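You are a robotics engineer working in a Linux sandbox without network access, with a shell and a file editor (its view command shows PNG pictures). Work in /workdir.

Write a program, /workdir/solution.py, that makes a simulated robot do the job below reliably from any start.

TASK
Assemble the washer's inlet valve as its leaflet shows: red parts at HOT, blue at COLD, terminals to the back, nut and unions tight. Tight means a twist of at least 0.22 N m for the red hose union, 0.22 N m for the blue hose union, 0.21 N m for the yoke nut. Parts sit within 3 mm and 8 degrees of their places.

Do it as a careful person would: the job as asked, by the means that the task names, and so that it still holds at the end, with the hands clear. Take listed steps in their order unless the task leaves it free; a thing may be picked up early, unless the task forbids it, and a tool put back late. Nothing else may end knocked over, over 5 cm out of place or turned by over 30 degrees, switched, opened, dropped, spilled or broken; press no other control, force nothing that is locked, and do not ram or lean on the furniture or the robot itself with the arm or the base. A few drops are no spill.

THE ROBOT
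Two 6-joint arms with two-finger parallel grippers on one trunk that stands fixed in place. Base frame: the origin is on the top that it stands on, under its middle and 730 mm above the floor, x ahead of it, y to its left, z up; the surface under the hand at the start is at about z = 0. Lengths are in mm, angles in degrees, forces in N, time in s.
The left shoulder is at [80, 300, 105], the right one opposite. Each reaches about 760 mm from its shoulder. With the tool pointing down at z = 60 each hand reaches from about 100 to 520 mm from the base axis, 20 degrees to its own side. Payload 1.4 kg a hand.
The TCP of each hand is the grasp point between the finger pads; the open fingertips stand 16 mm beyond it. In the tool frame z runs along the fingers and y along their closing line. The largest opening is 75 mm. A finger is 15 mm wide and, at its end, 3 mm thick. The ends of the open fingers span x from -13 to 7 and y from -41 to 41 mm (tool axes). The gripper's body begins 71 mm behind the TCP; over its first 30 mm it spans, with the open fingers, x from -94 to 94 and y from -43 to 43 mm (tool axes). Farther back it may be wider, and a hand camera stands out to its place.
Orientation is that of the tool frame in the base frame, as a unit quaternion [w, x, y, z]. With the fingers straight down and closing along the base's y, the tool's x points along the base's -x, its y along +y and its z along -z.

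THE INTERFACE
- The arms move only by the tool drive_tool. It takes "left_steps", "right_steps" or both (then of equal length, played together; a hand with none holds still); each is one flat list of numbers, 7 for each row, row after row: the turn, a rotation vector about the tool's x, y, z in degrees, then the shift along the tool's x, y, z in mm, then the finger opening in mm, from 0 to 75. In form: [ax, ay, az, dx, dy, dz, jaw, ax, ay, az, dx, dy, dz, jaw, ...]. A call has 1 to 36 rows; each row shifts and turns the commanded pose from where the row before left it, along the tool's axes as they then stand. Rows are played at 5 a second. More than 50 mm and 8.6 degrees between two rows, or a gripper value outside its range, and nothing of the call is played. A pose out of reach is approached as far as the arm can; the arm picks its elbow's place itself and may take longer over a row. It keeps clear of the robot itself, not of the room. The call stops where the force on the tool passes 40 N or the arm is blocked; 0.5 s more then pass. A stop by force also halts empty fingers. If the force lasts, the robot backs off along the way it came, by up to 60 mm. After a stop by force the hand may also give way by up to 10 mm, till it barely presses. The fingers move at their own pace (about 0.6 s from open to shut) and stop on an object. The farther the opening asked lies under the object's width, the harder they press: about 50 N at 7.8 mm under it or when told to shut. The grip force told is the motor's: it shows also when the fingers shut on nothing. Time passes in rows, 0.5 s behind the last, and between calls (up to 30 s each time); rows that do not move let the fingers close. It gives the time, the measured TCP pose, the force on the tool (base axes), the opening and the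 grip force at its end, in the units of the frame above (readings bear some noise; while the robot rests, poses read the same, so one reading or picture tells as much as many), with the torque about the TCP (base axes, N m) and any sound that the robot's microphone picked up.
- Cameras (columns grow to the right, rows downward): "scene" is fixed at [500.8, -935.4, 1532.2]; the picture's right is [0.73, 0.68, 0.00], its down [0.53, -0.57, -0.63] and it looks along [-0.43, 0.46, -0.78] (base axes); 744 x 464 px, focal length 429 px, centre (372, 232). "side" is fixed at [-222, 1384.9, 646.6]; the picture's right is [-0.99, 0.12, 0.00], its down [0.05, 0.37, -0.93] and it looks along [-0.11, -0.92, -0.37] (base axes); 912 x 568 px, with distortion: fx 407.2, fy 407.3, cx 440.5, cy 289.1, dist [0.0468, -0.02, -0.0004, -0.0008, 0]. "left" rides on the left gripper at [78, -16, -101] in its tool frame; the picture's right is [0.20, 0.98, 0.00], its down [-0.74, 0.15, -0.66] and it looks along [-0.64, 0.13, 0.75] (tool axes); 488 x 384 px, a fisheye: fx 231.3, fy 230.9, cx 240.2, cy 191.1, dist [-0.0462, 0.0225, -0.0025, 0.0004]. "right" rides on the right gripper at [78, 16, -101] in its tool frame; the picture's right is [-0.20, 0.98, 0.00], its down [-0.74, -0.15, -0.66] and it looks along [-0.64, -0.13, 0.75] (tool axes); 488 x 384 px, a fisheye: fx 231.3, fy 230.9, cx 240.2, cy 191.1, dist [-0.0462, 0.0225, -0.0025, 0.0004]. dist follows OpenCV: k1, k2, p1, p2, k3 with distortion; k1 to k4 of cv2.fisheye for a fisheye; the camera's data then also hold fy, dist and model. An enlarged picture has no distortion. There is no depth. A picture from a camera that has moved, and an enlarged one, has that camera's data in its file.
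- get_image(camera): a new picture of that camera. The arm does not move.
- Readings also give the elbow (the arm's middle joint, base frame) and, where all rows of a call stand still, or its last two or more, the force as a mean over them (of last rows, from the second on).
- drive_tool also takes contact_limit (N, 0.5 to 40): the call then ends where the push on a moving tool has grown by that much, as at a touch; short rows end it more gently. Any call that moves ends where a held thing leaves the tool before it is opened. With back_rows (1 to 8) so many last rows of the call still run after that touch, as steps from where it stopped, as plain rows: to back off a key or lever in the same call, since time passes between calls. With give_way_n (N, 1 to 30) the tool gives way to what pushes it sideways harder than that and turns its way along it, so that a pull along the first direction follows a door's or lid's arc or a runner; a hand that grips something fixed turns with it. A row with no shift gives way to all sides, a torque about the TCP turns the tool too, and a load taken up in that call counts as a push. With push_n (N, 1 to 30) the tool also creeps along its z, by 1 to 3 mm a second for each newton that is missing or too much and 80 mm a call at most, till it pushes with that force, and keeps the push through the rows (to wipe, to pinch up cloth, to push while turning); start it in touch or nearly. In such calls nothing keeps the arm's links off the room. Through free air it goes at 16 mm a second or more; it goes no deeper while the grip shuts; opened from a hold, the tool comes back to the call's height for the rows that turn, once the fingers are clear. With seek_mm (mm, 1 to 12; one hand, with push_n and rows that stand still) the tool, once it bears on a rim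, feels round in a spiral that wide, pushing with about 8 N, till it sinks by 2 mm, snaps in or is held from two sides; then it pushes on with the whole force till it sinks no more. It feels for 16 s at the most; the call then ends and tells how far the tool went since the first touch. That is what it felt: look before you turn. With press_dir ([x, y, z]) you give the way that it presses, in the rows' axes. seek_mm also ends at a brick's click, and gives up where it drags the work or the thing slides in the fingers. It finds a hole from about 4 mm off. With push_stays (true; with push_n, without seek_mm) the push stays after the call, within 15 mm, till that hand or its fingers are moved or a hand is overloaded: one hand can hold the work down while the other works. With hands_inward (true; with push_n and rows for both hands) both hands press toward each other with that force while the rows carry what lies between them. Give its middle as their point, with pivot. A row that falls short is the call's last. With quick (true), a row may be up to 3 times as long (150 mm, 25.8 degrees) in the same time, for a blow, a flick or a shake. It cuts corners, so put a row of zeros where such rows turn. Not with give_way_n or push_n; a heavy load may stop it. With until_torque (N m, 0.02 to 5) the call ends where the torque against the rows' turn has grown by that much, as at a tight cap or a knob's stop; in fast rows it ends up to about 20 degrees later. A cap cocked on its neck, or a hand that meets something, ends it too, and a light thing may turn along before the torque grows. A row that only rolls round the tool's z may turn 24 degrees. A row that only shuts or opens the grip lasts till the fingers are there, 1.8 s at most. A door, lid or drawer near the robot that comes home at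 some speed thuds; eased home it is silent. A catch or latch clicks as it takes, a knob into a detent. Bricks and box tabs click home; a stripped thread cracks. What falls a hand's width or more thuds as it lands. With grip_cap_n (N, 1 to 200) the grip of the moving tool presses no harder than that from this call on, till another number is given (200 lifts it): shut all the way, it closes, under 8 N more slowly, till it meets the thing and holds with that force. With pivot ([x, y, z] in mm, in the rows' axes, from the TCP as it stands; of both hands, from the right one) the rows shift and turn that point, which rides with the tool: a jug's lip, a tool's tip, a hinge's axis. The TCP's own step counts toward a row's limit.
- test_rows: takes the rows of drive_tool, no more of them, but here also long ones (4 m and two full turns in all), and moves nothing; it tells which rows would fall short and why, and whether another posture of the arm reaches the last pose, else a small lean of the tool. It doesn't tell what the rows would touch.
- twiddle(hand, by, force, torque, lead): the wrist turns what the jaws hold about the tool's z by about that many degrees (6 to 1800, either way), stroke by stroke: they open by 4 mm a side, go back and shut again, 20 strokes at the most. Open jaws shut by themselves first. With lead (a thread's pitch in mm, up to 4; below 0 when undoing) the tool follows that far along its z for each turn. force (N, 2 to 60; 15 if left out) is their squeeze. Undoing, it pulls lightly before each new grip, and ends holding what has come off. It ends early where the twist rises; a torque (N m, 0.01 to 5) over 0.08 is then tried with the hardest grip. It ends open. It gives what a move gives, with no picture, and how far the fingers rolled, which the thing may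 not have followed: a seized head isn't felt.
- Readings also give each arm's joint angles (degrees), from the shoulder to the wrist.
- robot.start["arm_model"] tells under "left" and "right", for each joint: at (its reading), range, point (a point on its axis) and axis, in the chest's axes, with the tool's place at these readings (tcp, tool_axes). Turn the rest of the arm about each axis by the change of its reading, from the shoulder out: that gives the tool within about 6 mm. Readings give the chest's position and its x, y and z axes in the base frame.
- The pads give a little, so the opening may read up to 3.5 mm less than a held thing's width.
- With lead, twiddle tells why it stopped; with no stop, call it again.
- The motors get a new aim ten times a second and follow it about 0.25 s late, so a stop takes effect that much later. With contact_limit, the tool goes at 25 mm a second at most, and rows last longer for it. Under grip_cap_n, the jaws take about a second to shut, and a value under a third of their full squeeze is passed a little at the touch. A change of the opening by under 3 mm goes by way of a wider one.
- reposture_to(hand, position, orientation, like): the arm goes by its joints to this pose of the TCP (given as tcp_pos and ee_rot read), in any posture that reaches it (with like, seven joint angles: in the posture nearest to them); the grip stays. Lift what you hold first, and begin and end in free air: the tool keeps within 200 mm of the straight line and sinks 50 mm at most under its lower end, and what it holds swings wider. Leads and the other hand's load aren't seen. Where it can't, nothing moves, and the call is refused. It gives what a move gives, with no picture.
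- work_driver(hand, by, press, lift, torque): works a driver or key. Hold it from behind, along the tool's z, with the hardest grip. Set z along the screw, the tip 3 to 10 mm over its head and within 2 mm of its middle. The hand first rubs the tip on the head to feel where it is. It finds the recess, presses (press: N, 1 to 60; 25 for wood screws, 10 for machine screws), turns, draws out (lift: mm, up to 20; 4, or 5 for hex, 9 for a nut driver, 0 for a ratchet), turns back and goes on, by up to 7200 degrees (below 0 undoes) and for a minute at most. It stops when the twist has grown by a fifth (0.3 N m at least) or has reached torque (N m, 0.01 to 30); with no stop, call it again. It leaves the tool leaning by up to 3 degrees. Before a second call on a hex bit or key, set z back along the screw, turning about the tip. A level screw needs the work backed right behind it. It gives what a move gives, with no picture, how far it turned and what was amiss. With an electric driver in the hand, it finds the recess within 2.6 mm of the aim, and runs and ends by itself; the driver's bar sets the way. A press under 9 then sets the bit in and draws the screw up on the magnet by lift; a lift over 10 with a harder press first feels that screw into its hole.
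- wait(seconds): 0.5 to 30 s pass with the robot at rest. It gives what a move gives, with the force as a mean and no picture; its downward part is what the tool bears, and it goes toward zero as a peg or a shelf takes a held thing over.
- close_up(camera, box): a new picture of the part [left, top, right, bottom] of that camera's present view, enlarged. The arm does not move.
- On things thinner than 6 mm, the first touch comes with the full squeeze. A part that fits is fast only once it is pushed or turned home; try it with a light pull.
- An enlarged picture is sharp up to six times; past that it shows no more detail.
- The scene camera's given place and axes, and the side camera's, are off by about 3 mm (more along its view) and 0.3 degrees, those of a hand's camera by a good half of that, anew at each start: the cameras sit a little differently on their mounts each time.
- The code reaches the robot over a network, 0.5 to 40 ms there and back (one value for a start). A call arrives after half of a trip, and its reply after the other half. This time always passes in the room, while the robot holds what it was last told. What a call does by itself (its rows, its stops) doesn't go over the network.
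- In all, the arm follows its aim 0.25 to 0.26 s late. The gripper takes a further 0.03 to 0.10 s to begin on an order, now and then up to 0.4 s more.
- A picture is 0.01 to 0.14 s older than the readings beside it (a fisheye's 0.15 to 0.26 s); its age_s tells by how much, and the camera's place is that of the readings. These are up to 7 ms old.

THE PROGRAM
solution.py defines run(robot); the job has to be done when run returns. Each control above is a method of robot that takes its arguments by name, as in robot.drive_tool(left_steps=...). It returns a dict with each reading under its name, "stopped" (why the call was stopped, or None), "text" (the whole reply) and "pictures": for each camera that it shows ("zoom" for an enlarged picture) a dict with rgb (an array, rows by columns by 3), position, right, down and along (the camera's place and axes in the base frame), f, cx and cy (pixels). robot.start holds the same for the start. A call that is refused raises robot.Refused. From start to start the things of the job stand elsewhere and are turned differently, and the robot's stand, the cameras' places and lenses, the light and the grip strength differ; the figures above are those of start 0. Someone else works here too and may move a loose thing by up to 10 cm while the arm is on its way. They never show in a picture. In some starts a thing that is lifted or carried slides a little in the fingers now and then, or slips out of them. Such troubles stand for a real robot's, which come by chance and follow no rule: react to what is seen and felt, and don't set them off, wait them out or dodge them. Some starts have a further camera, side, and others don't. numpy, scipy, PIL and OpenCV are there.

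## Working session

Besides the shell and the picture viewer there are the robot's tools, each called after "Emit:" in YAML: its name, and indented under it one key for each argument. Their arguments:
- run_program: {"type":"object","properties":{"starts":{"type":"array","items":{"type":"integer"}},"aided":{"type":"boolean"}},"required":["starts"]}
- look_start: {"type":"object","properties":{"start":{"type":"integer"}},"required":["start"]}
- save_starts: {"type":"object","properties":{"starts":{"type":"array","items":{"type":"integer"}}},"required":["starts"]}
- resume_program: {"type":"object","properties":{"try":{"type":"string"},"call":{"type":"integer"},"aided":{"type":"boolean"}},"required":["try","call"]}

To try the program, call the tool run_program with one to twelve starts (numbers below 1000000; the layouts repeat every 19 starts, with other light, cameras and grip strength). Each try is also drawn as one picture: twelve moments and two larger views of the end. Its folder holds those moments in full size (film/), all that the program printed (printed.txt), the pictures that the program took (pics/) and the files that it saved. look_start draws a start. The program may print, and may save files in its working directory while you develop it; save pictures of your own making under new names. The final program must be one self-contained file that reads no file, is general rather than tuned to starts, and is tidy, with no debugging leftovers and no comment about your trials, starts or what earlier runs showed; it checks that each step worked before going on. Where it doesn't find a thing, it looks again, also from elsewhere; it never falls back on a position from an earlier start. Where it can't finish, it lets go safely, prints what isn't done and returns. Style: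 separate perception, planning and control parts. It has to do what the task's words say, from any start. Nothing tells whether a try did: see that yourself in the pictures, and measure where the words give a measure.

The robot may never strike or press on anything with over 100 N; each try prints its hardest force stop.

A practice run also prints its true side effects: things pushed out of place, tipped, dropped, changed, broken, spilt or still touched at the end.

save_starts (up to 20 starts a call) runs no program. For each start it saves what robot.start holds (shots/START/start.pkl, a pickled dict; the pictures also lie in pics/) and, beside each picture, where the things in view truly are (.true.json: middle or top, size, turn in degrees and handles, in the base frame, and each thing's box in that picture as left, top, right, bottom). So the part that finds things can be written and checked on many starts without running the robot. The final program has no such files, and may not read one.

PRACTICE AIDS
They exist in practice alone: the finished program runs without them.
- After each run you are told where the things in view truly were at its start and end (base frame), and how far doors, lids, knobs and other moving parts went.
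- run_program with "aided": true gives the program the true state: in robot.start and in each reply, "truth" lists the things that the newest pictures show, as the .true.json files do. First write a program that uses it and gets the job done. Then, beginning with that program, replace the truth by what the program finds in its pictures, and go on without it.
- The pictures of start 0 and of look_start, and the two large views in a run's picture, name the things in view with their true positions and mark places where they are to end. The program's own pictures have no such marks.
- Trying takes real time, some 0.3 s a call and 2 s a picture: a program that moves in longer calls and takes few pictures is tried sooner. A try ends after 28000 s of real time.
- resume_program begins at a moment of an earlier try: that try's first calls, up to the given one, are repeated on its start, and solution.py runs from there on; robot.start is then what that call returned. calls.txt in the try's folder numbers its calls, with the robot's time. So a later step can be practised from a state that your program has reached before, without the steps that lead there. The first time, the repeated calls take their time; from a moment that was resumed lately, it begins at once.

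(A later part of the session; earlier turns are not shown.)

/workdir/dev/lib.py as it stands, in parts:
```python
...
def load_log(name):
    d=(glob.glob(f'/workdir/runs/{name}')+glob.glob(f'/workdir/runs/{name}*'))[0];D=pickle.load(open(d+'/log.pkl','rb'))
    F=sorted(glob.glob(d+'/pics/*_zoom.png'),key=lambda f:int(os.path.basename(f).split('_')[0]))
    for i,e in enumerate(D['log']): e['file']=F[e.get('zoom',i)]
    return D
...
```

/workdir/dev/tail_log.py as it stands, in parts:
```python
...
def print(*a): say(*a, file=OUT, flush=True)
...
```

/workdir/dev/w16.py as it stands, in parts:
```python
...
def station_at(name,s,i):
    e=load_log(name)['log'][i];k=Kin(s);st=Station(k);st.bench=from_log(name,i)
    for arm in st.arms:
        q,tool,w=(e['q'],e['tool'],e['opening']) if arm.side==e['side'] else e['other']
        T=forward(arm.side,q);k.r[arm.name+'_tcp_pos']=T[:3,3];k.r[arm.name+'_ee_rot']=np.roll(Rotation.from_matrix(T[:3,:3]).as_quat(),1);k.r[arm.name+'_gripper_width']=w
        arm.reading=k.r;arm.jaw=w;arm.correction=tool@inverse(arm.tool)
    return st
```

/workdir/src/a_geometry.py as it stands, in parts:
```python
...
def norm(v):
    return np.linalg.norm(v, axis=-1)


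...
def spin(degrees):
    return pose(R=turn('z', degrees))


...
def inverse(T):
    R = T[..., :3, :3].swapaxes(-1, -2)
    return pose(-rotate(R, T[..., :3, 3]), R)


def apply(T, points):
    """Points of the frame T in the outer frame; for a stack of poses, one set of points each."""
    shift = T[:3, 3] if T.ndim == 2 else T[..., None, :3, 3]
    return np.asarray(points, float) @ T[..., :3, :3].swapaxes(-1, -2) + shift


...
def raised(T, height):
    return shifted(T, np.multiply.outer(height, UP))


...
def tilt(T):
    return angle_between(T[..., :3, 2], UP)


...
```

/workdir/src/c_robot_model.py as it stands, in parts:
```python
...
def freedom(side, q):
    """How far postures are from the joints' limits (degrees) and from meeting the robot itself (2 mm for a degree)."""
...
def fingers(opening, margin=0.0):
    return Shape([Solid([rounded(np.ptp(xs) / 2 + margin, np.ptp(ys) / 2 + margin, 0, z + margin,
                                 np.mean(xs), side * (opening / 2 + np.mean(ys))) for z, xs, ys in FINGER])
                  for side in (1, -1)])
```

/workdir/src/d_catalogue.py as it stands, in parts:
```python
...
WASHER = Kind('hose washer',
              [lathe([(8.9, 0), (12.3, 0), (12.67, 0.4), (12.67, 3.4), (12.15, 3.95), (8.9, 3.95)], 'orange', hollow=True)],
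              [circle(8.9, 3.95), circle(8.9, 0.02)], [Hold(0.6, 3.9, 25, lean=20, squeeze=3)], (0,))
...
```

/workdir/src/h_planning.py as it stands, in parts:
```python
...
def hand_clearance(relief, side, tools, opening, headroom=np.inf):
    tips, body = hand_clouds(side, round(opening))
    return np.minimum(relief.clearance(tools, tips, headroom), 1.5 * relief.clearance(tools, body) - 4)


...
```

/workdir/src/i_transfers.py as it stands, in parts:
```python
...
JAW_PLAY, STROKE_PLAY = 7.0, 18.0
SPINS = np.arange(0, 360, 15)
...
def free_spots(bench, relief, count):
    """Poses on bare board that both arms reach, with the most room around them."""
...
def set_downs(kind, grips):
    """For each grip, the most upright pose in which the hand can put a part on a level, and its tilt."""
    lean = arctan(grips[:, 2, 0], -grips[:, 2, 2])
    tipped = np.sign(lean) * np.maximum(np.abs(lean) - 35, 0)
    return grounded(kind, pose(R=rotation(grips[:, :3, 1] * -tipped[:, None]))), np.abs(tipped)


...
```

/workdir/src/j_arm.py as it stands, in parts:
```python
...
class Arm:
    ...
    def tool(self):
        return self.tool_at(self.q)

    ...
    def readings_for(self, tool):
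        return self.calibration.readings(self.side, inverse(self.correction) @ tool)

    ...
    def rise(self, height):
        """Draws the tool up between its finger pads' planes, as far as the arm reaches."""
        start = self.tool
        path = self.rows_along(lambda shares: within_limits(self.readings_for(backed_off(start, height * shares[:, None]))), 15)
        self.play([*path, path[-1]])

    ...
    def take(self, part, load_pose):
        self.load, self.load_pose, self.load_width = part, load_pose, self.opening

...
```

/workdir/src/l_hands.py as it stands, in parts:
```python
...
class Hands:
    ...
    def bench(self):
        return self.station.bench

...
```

```bash
cd /workdir; tail -n 32 runs/034_start18/out.txt | grep -v "anchor\|fit .* valve" | cut -c1-220; tail -n 16 runs/034_start18/calls.txt | cut -c1-200; cat src/i_transfers.py
```

```text
    fit insert hose washer [341, 340] 0.73 [ 0.02 -0.01 -0.14  0.05  0.51  0.  ]
    gauge 3.7 [-0.58  1.11] 0.5
     line insert [ 0.42  0.51 -1.41 -0.06  0.29 -0.13] F [ 0.1 -0.2 -2.1] M [ 0.06  0.   -0.03] w 24.1 ff 6.6
    fit insert hose washer [343, 342] 0.8 [ 0.01 -0.01  0.11 -0.44 -0.53  0.01]
    gauge 9.2 [0.19 0.97] 0.6
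     line insert [-1.04 -1.15  0.42 -0.37 -0.28 -0.1 ] F [3.8 3.6 1.1] M [-0.01  0.01 -0.02] w 24.1 ff 6.6
     line insert [ 0.09 -0.67  1.88  0.12  0.05  0.06] F [-3.4 -2.1 -0.6] M [-0.02  0.   -0.06] w 24.1 ff 6.8
     line insert [0.08 0.89 1.85 0.22 0.07 0.16] F [0.6 1.  1.3] M [-0.05  0.03  0.  ] w 24.1 ff 6.4
     line insert [-1.14  0.04 -1.33  0.28  0.22  0.02] F [ 0.  -0.6  3.8] M [-0.06  0.02 -0.05] w 24.1 ff 6.7
     line insert [-1.35  0.22  1.    0.06  0.12  0.09] F [1.1 0.4 6.4] M [-0.08  0.05  0.  ] w 24.1 ff 7.0
    fit insert hose washer [345, 344] 0.73 [-0.12 -0.07  0.03  0.09  0.62 -0.02]
    gauge 3.8 [-0.46 -0.5 ] 0.7
     line insert [ 1.82  1.1  -1.74  0.02 -0.3   0.15] F [-3.  -2.4 -0.4] M [ 0.02 -0.01  0.03] w 24.1 ff 6.4
     line insert [ 0.79 -0.36 -0.9  -0.04 -0.07 -0.09] F [3.6 4.1 0.3] M [ 0.    0.   -0.03] w 24.1 ff 5.9
washer at HOT: it does not go in
washer at HOT: there is no place to put it down
washer at HOT: there is no place to put it down
washer at HOT: there is no place to put it down
washer at HOT: there is no place to put it down
washer at HOT: there is no place to put it down
washer at HOT: there is no place to put it down
      [752] stopped: stopped in row 15 (right hand): the force on the tool passed its limit at 40 N (the readings are from after th
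washer at HOT: stopped in row 15 (right hand): the force on the tool passed its limit at 40 N (the readings are from after the stop); the commanded pose is now the measured one
      [754] stopped: stopped in row 10 (right hand): the force on the tool passed its limit at 40 N (the readings are from after th
right arm: stopped in row 10 (right hand): the force on the tool passed its limit at 40 N (the readings are from after the stop); the commanded pose is now the measured one
Not done: diaphragm at HOT, plunger at HOT, plunger guide at HOT, coil at HOT, coil at COLD, yoke, yoke nut, strainer at COLD, washer at HOT, washer at COLD, hose union at HOT, hose union at COLD
end call 754 t 871.0 real 1494 cpu 210 pics 346 MB 1680
739 820.0 s drive_tool
740 820.0 s close_up
741 820.1 s close_up
742 821.1 s drive_tool
743 822.1 s drive_tool
744 823.6 s drive_tool
745 825.0 s drive_tool
746 832.7 s drive_tool
747 837.2 s drive_tool
748 844.6 s drive_tool
749 852.8 s drive_tool
750 855.9 s drive_tool
751 863.0 s drive_tool
752 866.5 s drive_tool
753 868.7 s drive_tool
754 871.0 s drive_tool
# =============================================================================
# Planning: which arm takes a part how, and where to
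# =============================================================================

JAW_PLAY, STROKE_PLAY = 7.0, 18.0
SPINS = np.arange(0, 360, 15)

# grip: the tool's pose in the part's frame; goal: the part's seat if final, else a pose on the board;
# stroke: how far a threaded part can be turned from there in one go.
Transfer = namedtuple('Transfer', 'arm hold grip goal final stroke', defaults=(0,))


def backed_off(tools, distance):
    """Tool poses drawn up along the planes of their finger pads."""
    closing = tools[..., :3, 1]
    return shifted(tools, distance * unit(UP - closing * closing[..., 2:]))


def efforts(arm, holds, tools, relief, lift, play=JAW_PLAY, reserve=2.0):
    """How awkward it is to hold a part at these tool poses, one row for each grip, and to rise from there."""
    lean = 180 - tilt(tools)
    good = (lean < 48) & (np.abs(tools[..., 2, 1]) < sin(30))
    room, clearance = np.full(good.shape, reserve), np.zeros(good.shape)
    good[good] = joint_room(arm.readings_for(tools[good])) > 2
    room[good] = np.min([freedom(arm.side, arm.readings_for(backed_off(tools[good], up))) for up in (0, lift)], 0)
    for hold in set(holds):
        chosen = (room > reserve) & np.array([other == hold for other in holds])[:, None]
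        if chosen.any():
            clearance[chosen] = hand_clearance(relief, arm.side, tools[chosen], hold.width + play, headroom=-0.5)
    with np.errstate(divide='ignore'):
        return 20 / np.maximum(room - reserve, 0) + 6 / np.maximum(clearance - 0.5, 0) + (lean / 20) ** 2


def seating(arm, step, seat, relief):
    """For each grip: the least effort at the seat, the part's spin there, and the stroke for a thread."""
    kind, lift = step.kind, step.entry - step.drop + 10
    spins = SPINS if step.twist else SPINS[SPINS % kind.period == 0]
    tools = raised(seat, step.drop) @ spin(spins) @ kind.grips[:, None]
    costs = efforts(arm, kind.holds, tools, relief, lift, STROKE_PLAY if step.twist else JAW_PLAY)
    if not step.twist:
        return costs.min(1), spins[costs.argmin(1)], np.zeros(len(costs))
    strokes = np.array([60, 120, 180])
    costs = np.hstack([np.max([np.roll(costs, k, 1) for k in range(stroke // 15 + 1)], 0) + 720 / stroke for stroke in strokes])
    best = costs.argmin(1)
    return costs.min(1) - 6, spins[best % len(spins)], strokes[best // len(spins)]


def free_spots(bench, relief, count):
    """Poses on bare board that both arms reach, with the most room around them."""
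    x, y = grid(np.arange(-190, 0, 6.0), np.arange(-260, 261, 6.0))
    points = apply(bench.board, np.c_[x, y, np.full(len(x), BOARD_TOP - VALVE_TOP)])
    bare = np.uint8(relief.levels[0] == BOARD_TOP)
    room = cv2.distanceTransform(bare, cv2.DIST_L2, 3)[relief.cells(points)]
    reach = np.max([norm(points - arm_base(side)) for side in SIDES.values()], 0)
    merit, spots = np.minimum(room, 45) - 0.1 * np.maximum(reach - 400, 0), []
    for _ in range(count):
        spots.append(points[np.argmax(merit)])
        merit[norm(points - spots[-1]) < 50] = -np.inf
    return pose(np.array(spots))


def set_downs(kind, grips):
    """For each grip, the most upright pose in which the hand can put a part on a level, and its tilt."""
    lean = arctan(grips[:, 2, 0], -grips[:, 2, 2])
    tipped = np.sign(lean) * np.maximum(np.abs(lean) - 35, 0)
    return grounded(kind, pose(R=rotation(grips[:, :3, 1] * -tipped[:, None]))), np.abs(tipped)


def pinches(part):
    """Grips from any side on a part as it lies, good enough to carry it, and their holds."""
    hold, axes = part.kind.holds[-1], hand_axes(*grid(SPINS, range(-45, 46, 15)))
    tips = pose(apply(part.pose, [0, 0, (hold.low + hold.high) / 2]), axes) @ pose([0, 0, 3.5])
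    grips, holds = [], []
    for tool in inverse(part.pose) @ tips @ pose(-FINGERTIP):
        x, y, _ = apply(inverse(tool), part.kind.cloud).T
        y = y[(-22 < x) & (x < 9)]
        grips.append(tool @ pose([0, (y.min() + y.max()) / 2, 0]))
        holds.append(hold._replace(width=2 * np.ceil(np.ptp(y) / 2), exact=False))
    for hold, grip in zip(part.kind.holds, part.kind.grips):
        grips += list(spin(SPINS[SPINS % part.kind.period == 0]) @ grip)
        holds += [hold._replace(exact=False)] * (len(grips) - len(holds))
    return np.array(grips), holds


class TransferPlanner:
    """Finds the easiest way to a part's seat, or else to a spot on the board from which there is one.

    The favourite arm is preferred, and after each mishap other grips are.
    """

    def __init__(self, arms, bench, part, step, mishaps, favourite):
        self.arms, self.bench, self.part, self.kind, self.seat = arms, bench, part, part.kind, bench.seat(step)
        self.relief, self.mishaps, self.favourite = Relief(bench.shapes(without=part)), mishaps, favourite
        self.alike = spin(SPINS[SPINS % self.kind.period == 0])
        self.picks = {arm: self.pick_efforts(arm, part.pose) for arm in arms}
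        self.seatings = {arm: seating(arm, step, self.seat, self.relief) for arm in arms}
        self.set_down, tipped = set_downs(self.kind, self.kind.grips)
        self.toppling = 4 + (tipped / self.kind.tipping) ** 2 * 30 + 20 * (tipped > 0.8 * self.kind.tipping)
        self.toppling[tipped > max(tilt(part.pose) - 30, 0)] = np.inf

    def best(self):
        """The transfer to begin with, or None."""
        options = []
        for ways, good_enough in ((self.seating, 10), (self.standing_up, 50), (self.moving_over, np.inf)):
            options += ways()
            if min(cost for cost, _ in options) < good_enough:
                return min(options, key=lambda option: option[0] - 5 * (option[1].arm is self.favourite))[1]
        return None

    def pick_efforts(self, arm, place):
        return efforts(arm, self.kind.holds, place @ self.alike @ self.kind.grips[:, None], self.relief, 40)

    def whims(self, arm, count):
        return 2 * self.mishaps * np.random.default_rng([self.mishaps, self.arms.index(arm)]).random(count)

    def option(self, arm, costs, goals, final):
        """The cost and the transfer of the best grip, given each grip's cost after the pick and its goal."""
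        costs = costs + self.picks[arm].min(1) + self.whims(arm, len(costs))
        i = np.argmin(costs)
        spun = self.alike[self.picks[arm][i].argmin()]
        return costs[i], Transfer(arm, self.kind.holds[i], spun @ self.kind.grips[i], goals[i] @ inverse(spun), final,
                                  self.seatings[arm][2][i])

    def seating(self):
        return [self.option(arm, costs, self.seat @ spin(spins), True) for arm, (costs, spins, _) in self.seatings.items()]

    def standing_up(self):
        kind = self.kind
        for spot in free_spots(self.bench, self.relief, 2):
            stands = spot @ spin(SPINS)
            onward = np.min([efforts(arm, kind.holds, stands @ kind.grips[:, None], self.relief, 40) + costs[:, None]
                             for arm, (costs, _, _) in self.seatings.items()], (0, 1))
            onward = np.tile(onward.reshape(len(self.alike), -1).min(0), len(self.alike))
            for arm in self.arms:
                costs = efforts(arm, kind.holds, stands @ (self.set_down @ kind.grips)[:, None], self.relief, 20) + onward
                yield self.option(arm, costs.min(1) + self.toppling, stands[costs.argmin(1)] @ self.set_down, False)

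    def moving_over(self):
        """Laying the part down as it lies now, at a spot and in a heading where it is easier to take."""
        part, (grips, holds) = self.part, pinches(self.part)
        places = free_spots(self.bench, self.relief, 1) @ spin(SPINS[::2]) @ grounded(part.kind, pose(R=part.pose[:3, :3]))
        onward = np.array([min((self.pick_efforts(arm, place).min(1) + np.minimum(self.toppling + 12, costs)).min()
                               for arm, (costs, _, _) in self.seatings.items()) for place in places])
        skew = np.minimum(((90 - angle_between(grips[:, :3, 1], UP)) / 12) ** 2, 15)
        for arm in self.arms:
            picks = efforts(arm, holds, part.pose @ grips[:, None], self.relief, 30, reserve=-1.0)[:, 0]
            picks += skew + self.whims(arm, len(skew))
            for i in np.argsort(picks)[:25]:
                costs = picks[i] + efforts(arm, [holds[i]], places[None] @ grips[i], self.relief, 20)[0] + onward + 10
                yield costs.min(), Transfer(arm, holds[i], grips[i], places[costs.argmin()], False)


def plan_set_down(arm, bench, relief):
    """A tool pose that puts the part in the hand on bare board, or None."""
    grip = inverse(arm.load_pose)
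    tools = (free_spots(bench, relief, 3)[:, None] @ spin(SPINS) @ set_downs(arm.load.kind, grip[None])[0] @ grip).reshape(-1, 4, 4)
    good = freedom(arm.side, arm.readings_for(np.array([tools, raised(tools, 20)]))).min(0) > 2
    good &= hand_clearance(relief, arm.side, tools, arm.opening + JAW_PLAY, headroom=-2) >= 2
    return tools[np.argmin(np.where(good, norm(arm.readings_for(tools) - arm.q), np.inf))] if good.any() else None


def roomy_opening(arm, tool, width, relief):
    """The widest of some openings round a part that leaves the fingers clear of its neighbours."""
    for play in (28, 20, 13):
        if hand_clearance(relief, arm.side, tool[None], width + play + 6, headroom=-0.5)[0] > 0:
            return width + play
    return width + JAW_PLAY
```

```bash
cd /workdir; cat src/h_planning.py; ls runs/034_start18 runs/034_start18/film
```

```text
# =============================================================================
# Planning: free space
# =============================================================================

TALLEST_LOOSE = 62.0


@lru_cache(maxsize=None)
def hand_clouds(side, opening):
    """Points on the fingers, and on the rest of the hand with its camera."""
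    tips = fingers(opening)
    near, far = tips.cloud(2.5), tips.cloud(6)
    return (np.vstack([tips.vertices, near[near[:, 2] > 2], far]),
            np.vstack([PALM.vertices, PALM.cloud(12), CAMERAS[side].vertices, CAMERAS[side].cloud(10)]))


def hand_clearance(relief, side, tools, opening, headroom=np.inf):
    tips, body = hand_clouds(side, round(opening))
    return np.minimum(relief.clearance(tools, tips, headroom), 1.5 * relief.clearance(tools, body) - 4)


def between(a, b):
    """Joint readings from one posture to another, in small steps."""
    return np.linspace(a, b, int(np.abs(b - a).max() / 1.5) + 2)


def plan_route(arm, goal, opening, relief):
    """Joint readings over the start and over a goal, between which the hand clears everything; or None.

    The hand rises as it is, and takes on the new opening as it crosses over.
    """
    ends = np.array([arm.q, goal])
    tools, load = arm.tool_at(ends), arm.load_cloud()
    tips = np.vstack([fingers(arm.jaw).vertices, fingers(opening).vertices, load])

    def leg(a, b, openings):
        path = arm.tool_at(between(a, b))
        room = np.min([relief.clearance(path, load), *(hand_clearance(relief, arm.side, path, width) for width in openings)], 0)
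        return path, room, norm(np.diff(path[:, :3, 3], axis=0)) @ (1 + np.maximum(18 - room[1:], 0) ** 2 / 10)

    best, least = None, np.inf
    for height in (0, *(TALLEST_LOOSE + np.array([8, 25, 45, 70, 100, 140]))):
        lifts = np.maximum(height - apply(tools, tips)[..., 2].min(1), 0)
        above = np.where(lifts[:, None] > 1, within_limits(arm.readings_for(raised(tools, lifts))), ends)
        _, rising, rise = leg(ends[0], above[0], [arm.jaw])
        path, crossing, cross = leg(*above, {arm.jaw, opening})
        _, sinking, sink = leg(above[1], ends[1], [opening])
        under_way = path[norm(path[:, None, :2, 3] - tools[:, :2, 3]).min(1) > 20]
        clear = crossing.min() >= 5 and sinking.min() >= 0 and rising[np.argmax(rising >= 0):].min() >= 0
        if clear and np.all(apply(under_way, tips)[..., 2] > TALLEST_LOOSE) and rise + cross + sink < least:
            best, least = above, rise + cross + sink
    return best


def lookouts(arm, point, distances, rolls, leans, cants=(0,)):
    """Tool poses whose camera has a point in the free part of its picture."""
    distance, roll, lean, cant = grid(distances, rolls, leans, cants)
    R = hand_axes(heading(point - arm_base(arm.side)) + roll, lean, cant)
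    sight = arm.mount[:3, 3] + np.outer(distance, unit([-0.33, 0.1 * arm.side, 0.94]))
    return pose(point - rotate(R, sight), R)


def usable(arm, tools, relief, margin=12):
    """Which tool poses are within reach and clear of everything."""
    good = (freedom(arm.side, arm.readings_for(tools)) > 3) & (tools[:, 2, 3] > TALLEST_LOOSE + 35)
    if good.any():
        good[good] = hand_clearance(relief, arm.side, tools[good], WIDE_OPEN) >= margin
    return good


def watch_post(arm, valve, relief):
    """A tool pose from which an arm sees the seats from its own side and leaves the valve to the other."""
    distance, bearing, rise, yaw, lean, cant = grid([300, 340, 380, 420], [50, 60], [30, 38], range(-10, 60, 10),
                                                    [0, 15, 30], [-20, 0, 20])
    eyes = apply(valve, distance[:, None] * np.c_[-cos(bearing) * cos(rise), arm.side * sin(bearing) * cos(rise), sin(rise)])
    R = hand_axes(heading(valve[:3, 0]) - arm.side * yaw, lean, cant)
    tools = pose(eyes - rotate(R, arm.mount[:3, 3]), R)
    seats = apply(valve, np.column_stack(grid([-55, 55], [-70, 0, 70], [0, 70])))
    hand = apply(inverse(valve) @ tools, np.vstack([PALM.vertices, fingers(NARROW).vertices]))
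    apart = (arm.side * hand[..., 1]).min(1)
    good = usable(arm, tools, relief, 18) & arm.sees(tools, seats, NARROW).all(1) & (apart > 175)
    cost = distance - 0.5 * np.minimum(apart, 220) + 0.3 * np.abs(cant) - bearing + rise
    return tools[np.argmin(np.where(good, cost, np.inf))] if good.any() else None


def hover(arm, tool, relief):
    """A tool pose over another one with the open fingers clear of everything, as far as the arm reaches."""
    lowest = apply(tool, fingers(WIDE_OPEN).vertices)[:, 2].min()
    distances = max(TALLEST_LOOSE + 8 - lowest, 35) + np.array([[0], [20], [45]])
    tools = arm.tool_at(within_limits(arm.readings_for(backed_off(tool, distances))))
    room = np.minimum(hand_clearance(relief, arm.side, tools, WIDE_OPEN), relief.clearance(tools, FINGERTIP[None]) + 5)
    return tools[np.argmax(np.minimum(room, 8))]


def varied(arm, tools, count):
    """So many of the tool poses, as unlike each other in posture as can be, in the order of a short tour."""
    q = arm.readings_for(tools)
    chosen = [np.argmin(norm(q - arm.q))]
    while len(chosen) < min(count, len(q)):
        chosen.append(np.argmax(norm(q[:, None] - q[chosen]).min(1)))
    tour = [chosen.pop(0)]
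    while chosen:
        tour.append(chosen.pop(np.argmin(norm(q[chosen] - q[tour[-1]]))))
    return tools[tour]


def search_points(bench, margin):
    """Points on and round the board at which parts may lie within reach."""
    x, y = grid(np.arange(-205 - margin, 126 + margin, 20.0), np.arange(-380 - margin, 381 + margin, 20.0))
    points = apply(bench.board, np.c_[x, y, np.zeros(len(x))])
    points[:, 2] = bench.ground.height(points) + 10.0
    reach = np.min([norm(points - arm_base(side)) for side in SIDES.values()], 0)
    return points[(points[:, 0] > 90) & (points[:, 2] < VALVE_TOP + 15) & (reach > 75) & (reach < 610)]


def in_plain_view(eyes, points):
    """Which points are near enough to each eye, and seen steeply enough."""
    rays = eyes[..., None, :] - points
    return (norm(rays) < 430) & (angle_between(rays, UP) < 42)


def plan_look(arm, points, worth, relief, blockers):
    """The tool pose from which the camera sees the greatest worth of points, and that worth."""
    bearing, out, height, lean, roll = grid(range(-60, 46, 15), [120, 200, 280, 360, 440], [130, 190, 250],
                                            [-10, 10, 30], [-80, -40, 0, 40, 80])
    bearing, out, roll = (bearing + RANDOM.uniform(-7, 7)) * arm.side, out + RANDOM.uniform(-30, 30), roll + RANDOM.uniform(-20, 20)
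    tools = pose(arm_base(arm.side) + np.c_[out * cos(bearing), out * sin(bearing), height],
                 turn('z', bearing) @ turn('y', -lean) @ turn('z', roll) @ DOWN)
    tools = tools[(np.abs(tools[:, 1, 3]) < 520) & (tools[:, 0, 3] > 130)]
    tools = tools[usable(arm, tools, relief, 18)]
    eyes, q = (tools @ arm.mount)[:, :3, 3], arm.readings_for(tools)
    seen = in_plain_view(eyes, points)
    ease = np.exp(-np.abs(q - arm.q).max(1) / 400)
    rough = np.argsort(-(seen @ worth) * ease)[:150]
    seen = seen[rough] & arm.sees(tools[rough], points, NARROW)
    best, most = None, 0.0
    for k in np.argsort(-(seen @ worth) * ease[rough])[:12]:
        i = rough[k]
        view = View.whole(arm.first_picture, tools[i] @ arm.mount, blockers + [(links(arm.side, q[i]), np.eye(4))])
        gain = worth[seen[k]] @ view.shows(points[seen[k]]) * ease[i]
        if gain > most:
            best, most = tools[i], gain
    return best, most


runs/034_start18:
calls.txt
film
film.png
log.pkl
out.txt
pics
printed.txt
solution.py

runs/034_start18/film:
00_0s.png
01_38s.png
02_74s.png
03_109s.png
04_157s.png
05_226s.png
06_278s.png
07_386s.png
08_535s.png
09_660s.png
10_772s.png
11_871s.png
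```

View /workdir/runs/034_start18/film/11_871s.png

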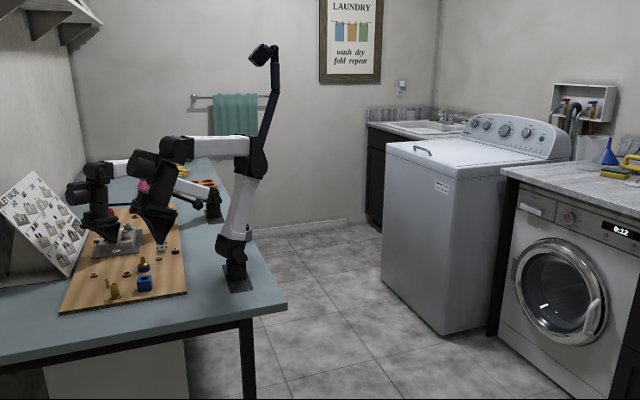

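```bash
cd /workdir; cat src/c_robot_model.py src/g_calibration.py; cat dev/w16.py; cat dev/lib.py | head -60
```

```text
# =============================================================================
# Models: the robot
# =============================================================================

SIDES = {'left': 1, 'right': -1}
SHOULDER_OUT, SHOULDER_Z, ELBOW_ZERO = 20.0, 105.0, 13.75
LINKS = np.array([264.0, 252.25, 74.0])
WRIST_TO_TCP = np.array([44.0, 0.0, 166.3])
JOINT_LIMITS = np.array([[-148, 148], [-88, 118], [28, 175], [-88, 88], [-88, 88], [-118, 118]])
WIDE_OPEN, NARROW = 75.0, 10.0

# Cross-sections of a finger in the tool frame: z, its span in x, its span beyond half the opening.
FINGER = [(-48.0, (-70.8, 7.2), (3.0, 22.6)), (-38.4, (-53.3, 7.2), (2.5, 18.6)),
          (-11.4, (-28.5, 7.0), (0.66, 7.5)), (15.6, (-5.2, 6.8), (-0.06, 2.83))]
FINGERTIP, FINGERTIP_HALF_WIDTH = np.array([0.8, 0.0, 15.6]), 6.0
PALM = Shape([box((-76, -14), (-58, 58), (-72, -48)), box((-94, -2), (-46, 46), (-200, -68))])
CAMERAS = {side: Shape([box((56, 100), (-22 - 16 * side, 22 - 16 * side), (-125, -79)), box((0, 70), (-20, 20), (-150, -105))])
           for side in SIDES.values()}
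STAND = Shape([lathe([(56, 0), (56, 250)])]
              + [solid for y in (300, -300) for solid in (box((24, 96), (y - 100, y + 100), (0, 4)),
                                                          lathe([(42, 0), (42, 60), (56, 60), (56, 150)], x=60, y=y))])


def arm_base(side):
    return np.array([60.0, 300.0 * side, 0.0])


def link_slopes(q):
    return np.cumsum(q[..., 1:4], -1) - [0, ELBOW_ZERO, 0]


def joint_points(side, q):
    """The shoulder, the elbow, the end of the forearm and the middle of the wrist."""
    slopes = link_slopes(q)
    links = np.stack([LINKS * sin(slopes), 0 * slopes, LINKS * cos(slopes)], -1)
    points = np.cumsum(np.insert(links, 0, [SHOULDER_OUT, 0, SHOULDER_Z], -2), -2)
    return apply(pose(arm_base(side), turn('z', q[..., 0])), points)


def forward(side, q):
    R = turn('z', q[..., 0]) @ turn('y', link_slopes(q)[..., 2]) @ turn('x', q[..., 4]) @ turn('z', q[..., 5])
    return pose(joint_points(side, q)[..., 3, :] + R @ WRIST_TO_TCP, R)


def joints(side, T):
    """The joint angles for a tool pose; out of reach, the elbow comes out past its limit."""
    wrist = T[..., :3, 3] - rotate(T, WRIST_TO_TCP) - arm_base(side)
    swivel = heading(wrist)
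    R = turn('z', -swivel) @ T[..., :3, :3]
    slope = arctan(R[..., 0, 2], R[..., 2, 2]) % 360
    out = norm(wrist[..., :2]) - SHOULDER_OUT - LINKS[2] * sin(slope)
    up = wrist[..., 2] - SHOULDER_Z - LINKS[2] * cos(slope)
    upper, fore = LINKS[:2]
    bend = np.degrees(np.arccos(np.clip((out ** 2 + up ** 2 - upper ** 2 - fore ** 2) / (2 * upper * fore), -1, 1)))
    shoulder = arctan(out, up) - arctan(fore * sin(bend), upper + fore * cos(bend))
    return np.stack([swivel, shoulder, bend + ELBOW_ZERO, slope - shoulder - bend - ELBOW_ZERO,
                     arctan(-R[..., 1, 2], norm(R[..., 1, :2])), arctan(R[..., 1, 0], R[..., 1, 1])], -1)


def joint_room(q):
    """How far the joints are from the nearest limit."""
    return np.minimum(q - JOINT_LIMITS[:, 0], JOINT_LIMITS[:, 1] - q).min(-1)


@lru_cache(maxsize=None)
def hand_outline(side):
    """Points on the hand, and how far each has to stay from the axis of the upper arm."""
    clouds = [np.vstack([shape.vertices, shape.cloud(30)]) for shape in (fingers(45), PALM, CAMERAS[side])]
    return np.vstack(clouds), np.repeat([72, 72, 48], [len(cloud) for cloud in clouds])


def freedom(side, q):
    """How far postures are from the joints' limits (degrees) and from meeting the robot itself (2 mm for a degree)."""
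    outline, least = hand_outline(side)
    points, joint = apply(forward(side, q), outline), joint_points(side, q)[..., None, :]
    shoulder, along = joint[..., 0, :, :], unit(joint[..., 1, :, :] - joint[..., 0, :, :])
    nearest = shoulder + along * np.clip(np.sum((points - shoulder) * along, -1, keepdims=True), 0, LINKS[0])
    from_base = norm(np.maximum(np.abs(points - arm_base(side)) - [36, 100, 40], 0))
    gaps = np.min([norm(points - nearest) - least, from_base - 22, norm(points[..., :2]) - 72, points[..., 0] - 30], (0, -1))
    return np.minimum(joint_room(q), 4 + gaps / 2)


def within_limits(q):
    return np.clip(q, JOINT_LIMITS[:, 0] + 2, JOINT_LIMITS[:, 1] - 2)


def weight_torques(q):
    """Roughly what the arm's own weight puts on each joint, in N m."""
    slopes = link_slopes(q)
    levers = LINKS * sin(slopes) / 1000
    wrist = 10 * (levers[..., 2] + 0.056 * sin(slopes[..., 2]) * cos(q[..., 4]))
    elbow = wrist + 18 * levers[..., 1]
    sideways = 0.56 * cos(slopes[..., 2]) * sin(q[..., 4])
    return np.stack([0 * wrist, elbow + 28 * levers[..., 0], elbow, wrist, sideways, 0 * wrist], -1)


def links(side, q):
    points = joint_points(side, q)
    return Shape([rod(a, b, 40) for a, b in zip(points, points[1:])])


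def fingers(opening, margin=0.0):
    return Shape([Solid([rounded(np.ptp(xs) / 2 + margin, np.ptp(ys) / 2 + margin, 0, z + margin,
                                 np.mean(xs), side * (opening / 2 + np.mean(ys))) for z, xs, ys in FINGER])
                  for side in (1, -1)])


# =============================================================================
# Perception: where the arms truly are, learnt from their sightings of the valve
# =============================================================================

class Calibration:
    """The stand may lean; each arm has joint offsets, joint flex under its weight, and an offset of the tool."""

    USUAL = np.r_[np.zeros(6), 0, 0, 0, 0.5, 1.2, 0, -0.7, 0, 0, 0, 0, 0]
    SPREAD = np.r_[1, 1, 1.5, 2.5, 2.5, 2, 0.01, 0.1, 0.15, 0.5, 0.7, 0.01, 0.7, 0.7, 0.7, 0.3, 0.3, 0.3]

    def __init__(self):
        self.errors = {side: self.USUAL for side in SIDES.values()}
        self.stand, self.valve, self.sightings = np.eye(4), None, []

    def tool(self, side, q):
        """The tool's true pose at these joint readings."""
        errors = self.errors[side]
        return self.stand @ forward(side, q + errors[:6] + errors[6:12] * weight_torques(q)) @ nudged(np.eye(4), errors[12:])

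    def readings(self, side, tool):
        """The joint readings at which the tool truly has this pose."""
        errors = self.errors[side]
        q = joints(side, inverse(self.stand) @ tool @ inverse(nudged(np.eye(4), errors[12:]))) - errors[:6]
        return q - errors[6:12] * weight_torques(q - errors[6:12] * weight_torques(q))

    def learn(self, side, q, fit):
        """Takes in a fit of the valve that was made with the present errors at these joint readings."""
        covariance = 2 * np.linalg.inv(fit.information) + doubt(0.35, 0.12)
        weight = np.linalg.cholesky(np.linalg.inv(covariance)).T
        self.sightings.append((side, q, inverse(self.tool(side, q)) @ fit.pose, weight))
        sides, qs, seen, weights = map(np.array, zip(*self.sightings))

        def adopt(x):
            self.valve = pose([x[0], x[1], VALVE_TOP], turn('z', x[2]))
            self.stand = pose([0, 0, x[3]], rotation(np.r_[x[4:6], 0]))
            self.errors = dict(zip(SIDES.values(), x[6:].reshape(2, -1)))

        def residuals(x):
            adopt(x)
            out = [x[2:6] / [20, 3, 1, 1]]
            for side, errors in self.errors.items():
                mine = sides == side
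                out.append((errors - self.USUAL) / self.SPREAD)
                if mine.any():
                    off = difference(self.tool(side, qs[mine]) @ seen[mine], self.valve)
                    off = (weights[mine] @ off[..., None])[..., 0]
                    out.append((off / (1 + (norm(off)[:, None] / 5) ** 2) ** 0.25).ravel())
            return np.concatenate(out)

        valve = fit.pose if self.valve is None else self.valve
        guess = np.concatenate([valve[:2, 3], [heading(valve[:3, 0]), self.stand[2, 3]],
                                rotation_vector(self.stand[:3, :3])[:2], *self.errors.values()])
        adopt(least_squares(residuals, guess, method='lm', ftol=1e-4, x_scale=1.0).x)


from feas import *
def from_log(name,i=-1):
    e=load_log(name)['log'][i];b=Bench(e['valve']);b.board=e['board']
    for n,T,s in e['things']:
        t=Thing(KN[n],T,.7);t.step=None if s is None else STEPS[s];b.things.append(t)
    return b
if __name__=='__main__':
  for name,s in (('027_start7',7),('027_start15',15)):
    b=from_log(name,100);st=Station(Kin(s));st.bench=b
    for p in b.things:
        if tilt(p.pose)>8:
            step=[x for x in STEPS if x.kind is p.kind][0]
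            print(s,p.kind.name,p.middle.round(),round(tilt(p.pose)),'axis heading',round(heading(p.pose[:3,2])),chain(st,b,p,step))
            if s==7 and 'union' in p.kind.name:
                arm=st.arms[0];rel=Relief(b.shapes(without=p));tools=(p.pose@spin(SPINS)@p.kind.grips[:,None]).reshape(-1,4,4)
                tools=tools[(180-tilt(tools)<60)&(np.abs(tools[:,2,1])<.5)];q=arm.readings_for(tools);ok=joint_room(q)>2;tools,q=tools[ok],q[ok]
                c=hand_clearance(rel,1,tools,43,-.5);f=freedom(1,q);f2=freedom(1,arm.readings_for(backed_off(tools,40)))
                for i in np.argsort(-np.minimum(f,f2)+100*(c<1))[:12]: print('   ',q[i].round(),round(180-tilt(tools[i])),c[i],f[i].round(1),f2[i].round(1),joint_room(q[i]).round())
def station_at(name,s,i):
    e=load_log(name)['log'][i];k=Kin(s);st=Station(k);st.bench=from_log(name,i)
    for arm in st.arms:
        q,tool,w=(e['q'],e['tool'],e['opening']) if arm.side==e['side'] else e['other']
        T=forward(arm.side,q);k.r[arm.name+'_tcp_pos']=T[:3,3];k.r[arm.name+'_ee_rot']=np.roll(Rotation.from_matrix(T[:3,:3]).as_quat(),1);k.r[arm.name+'_gripper_width']=w
        arm.reading=k.r;arm.jaw=w;arm.correction=tool@inverse(arm.tool)
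    return st
import sys,pickle,os,time,glob,json
for f in sorted(glob.glob('/workdir/src/*.py')): exec(compile(open(f).read(),f,'exec'))
from mont import *
np.set_printoptions(precision=2,suppress=True,linewidth=170)
def load_start(s): return pickle.load(open(f'/workdir/shots/{s%19}/start.pkl','rb'))
class FakeRobot:
    def __init__(s,n): s.start=load_start(n)
def overlay(view,items,scale=1,col=(0,255,0)):
    im=cv2.resize(view.rgb,None,fx=scale,fy=scale,interpolation=cv2.INTER_CUBIC)
    for shape,T in items:
        for u in view.outline(shape,T,3/scale/view.scale(T[:3,3]))[1]:
            x,y=np.round((u+.5)*scale-.5).astype(int); im[y,x]=col
    return im
def truth(s):
    out={}
    for f in glob.glob(f'/workdir/shots/{s%19}/pics/*.true.json'):
        for t in json.load(open(f))['things']: out[(t['name'],tuple(t['centre']))]=t
    return list(out.values())
def load_log(name):
    d=(glob.glob(f'/workdir/runs/{name}')+glob.glob(f'/workdir/runs/{name}*'))[0];D=pickle.load(open(d+'/log.pkl','rb'))
    F=sorted(glob.glob(d+'/pics/*_zoom.png'),key=lambda f:int(os.path.basename(f).split('_')[0]))
    for i,e in enumerate(D['log']): e['file']=F[e.get('zoom',i)]
    return D
def view_of(e,tool=None):
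    d=dict(e['data']);d['rgb']=cv2.imdecode(d['rgb'],1) if 'rgb' in d else np.ascontiguousarray(cv2.imread(e['file'])[...,::-1])
    tool=e['tool'] if tool is None else tool
    return View.enlarged(d,tool@e['mount'],[(fingers(e['opening'],0.5),tool),(PALM,tool)])
def recalibrate(D):
    class F: pass
    cal=Calibration();S=D['sightings'];cal.sightings=list(S[:-1]);cal.valve=D['valve']
    side,q,seen,w=S[-1];f=F();f.pose=cal.tool(side,q)@seen;f.information=w.T@w*4
    cal.learn(side,q,f);return cal
def ortho(views,V,z,xs,ys,res=1.0):
    X,Y=np.meshgrid(np.arange(*xs,res),np.arange(*ys,res),indexing='ij')
    P=apply(V,np.stack([X.ravel(),Y.ravel(),0*X.ravel()],1));P[:,2]=z
    best=np.zeros(len(P));out=np.zeros((len(P),3),np.uint8)
    for v in views:
        ok=v.shows(P);d=v.eye-P;q=ok*v.lens.f[0]/norm(d)*unit(d)[:,2]**4
        uv=np.float32(v.project(P)).reshape(*X.shape,2);im=cv2.remap(v.rgb,uv[...,0],uv[...,1],cv2.INTER_LINEAR).reshape(-1,3)
        m=q>best;out[m]=im[m];best[m]=q[m]
    im=out.reshape(*X.shape,3)[::-1,::-1].copy()
    for x in range(int(np.ceil(xs[0]/50))*50,xs[1],50):
        r=int((xs[1]-x)/res)-1;im[r,::6]=(0,255,0);cv2.putText(im,str(x),(2,r),0,.45,(255,255,0),1)
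    for y in range(int(np.ceil(ys[0]/50))*50,ys[1],50):
        c=int((ys[1]-y)/res)-1;im[::6,c]=(0,255,0);cv2.putText(im,str(y),(c,12),0,.45,(255,255,0),1)
    return im
```

```bash
cd /workdir/dev; export OMP_NUM_THREADS=1 OPENBLAS_NUM_THREADS=1; cat sim.py | head -40; cat > w19.py <<'E'
from w16 import *
st=station_at('034_start18',18,345)
arm=st.arms[1]
D=load_log('034_start18');e=D['log'][345]
w=[t for t in st.bench.things if t.kind is WASHER]
w=min(w,key=lambda t:norm(t.middle-arm.tool[:3,3]));arm.take(w,inverse(arm.tool)@w.pose)
print(arm.load_pose, tilt(arm.load_pose))
for k in range(7):
    arm.rise(45);print(arm.tool[:3,3],arm.q,arm.robot.n if hasattr(arm.robot,'n') else '')
    if k==0:
        relief=st.relief(arm);bench=st.bench
        grip = inverse(arm.load_pose)
        tools = (free_spots(bench, relief, 3)[:, None] @ spin(SPINS) @ set_downs(arm.load.kind, grip[None])[0] @ grip).reshape(-1, 4, 4)
        good = freedom(arm.side, arm.readings_for(np.array([tools, raised(tools, 20)]))).min(0) > 2
        print(good.sum(),hand_clearance(relief, arm.side, tools, arm.opening + JAW_PLAY, headroom=-2).max(), apply(tools[0],fingers(30).vertices)[:,2].min())
E
python w19.py; tail -n 30 ../runs/034_start18/printed.txt | cut -c1-200
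```

```text
# kinematic stand-in for the robot: catches plain errors in planning code
from lib import *
class Kin:
    Refused=RuntimeError
    def __init__(s,n):
        s.start=load_start(n);s.r={k:v for k,v in s.start.items() if k!='pictures'};s.r['stopped']=None;s.n=0;s.t=0
    def drive_tool(s,**k):
        for h in SIDES:
            if h+'_steps' in k:
                T=pose(np.array(s.r[h+'_tcp_pos']),Rotation.from_quat(np.roll(s.r[h+'_ee_rot'],-1)).as_matrix())
                for row in np.reshape(k[h+'_steps'],(-1,7)):
                    assert norm(row[:3])<=8.6 and norm(row[3:6])<=50,row
                    T=T@pose(row[3:6],rotation(row[:3]));s.t+=.2
                s.r=dict(s.r);s.r[h+'_tcp_pos']=T[:3,3];s.r[h+'_ee_rot']=np.roll(Rotation.from_matrix(T[:3,:3]).as_quat(),1);s.r[h+'_gripper_width']=row[6]
        s.t+=.5;return s.r
    def close_up(s,camera,box):
        s.n+=1;L=Lens.of(s.start['pictures'][camera]);b=np.array(box,float);m=(b[:2]+b[2:])/2
        P=L.rays(np.array([[b[0],m[1]],[b[2],m[1]],[m[0],b[1]],[m[0],b[3]]]));xy=P[:,:2]/P[:,2:];f=488/np.ptp(xy,axis=0).max();c=244-f*(xy.max(0)+xy.min(0))/2
        return dict(pictures=dict(zoom=dict(rgb=np.zeros((488,488,3),np.uint8),f=f,cx=c[0],cy=c[1])))
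if __name__=='__main__':
  for x,y in((422,120),(372,-80),(422,20)):
    r=Kin(5);st=Station(r);st.bench=Bench(pose([x-3,y,47]));sc=Scout(st)
    for a in st.arms: st.park(a)
    log=[]
    def lr(self,arm,points,worth,own,f=Scout.look_round):
        n=r.n;f(self,arm,points,worth,own);print(arm.name,arm.q.round(),arm.tool[:3,3].round(),r.n-n,(worth>0).sum());log.append((points,worth))
    sc.look_round=lambda *a:lr(sc,*a)
    t=time.time();P=search_points(st.bench,80);sc.survey(P);print(len(P),r.n,r.t,time.time()-t);P,w=log[-1];print(P[w>0,:2].round().astype(int).tolist())
[[-0.   -0.97 -0.26  2.46]
 [-1.   -0.    0.02 -0.06]
 [-0.02  0.26 -0.97 14.86]
 [ 0.    0.    0.    1.  ]] 165.12468429379115
[384.44 -44.83 133.64] [38.45 27.66 67.22 67.74 -4.3  -6.65] 0
30 -1.0 9.856715384474303
[385.06 -45.48 178.63] [38.19 30.6  52.14 79.9  -4.38 -6.9 ] 0
[422.58 -20.94 164.64] [37.92 45.42 30.   86.   -4.46 -7.16] 0
[425.79 -21.72 133.6 ] [37.69 49.4  30.   86.   -4.53 -7.37] 0
[427.54 -24.06 103.98] [37.42 53.18 30.   86.   -4.6  -7.64] 0
[428.03 -27.79  75.71] [37.11 56.79 30.   86.   -4.66 -7.95] 0
[427.41 -32.74  48.71] [36.75 60.26 30.   86.   -4.7  -8.31] 0
```

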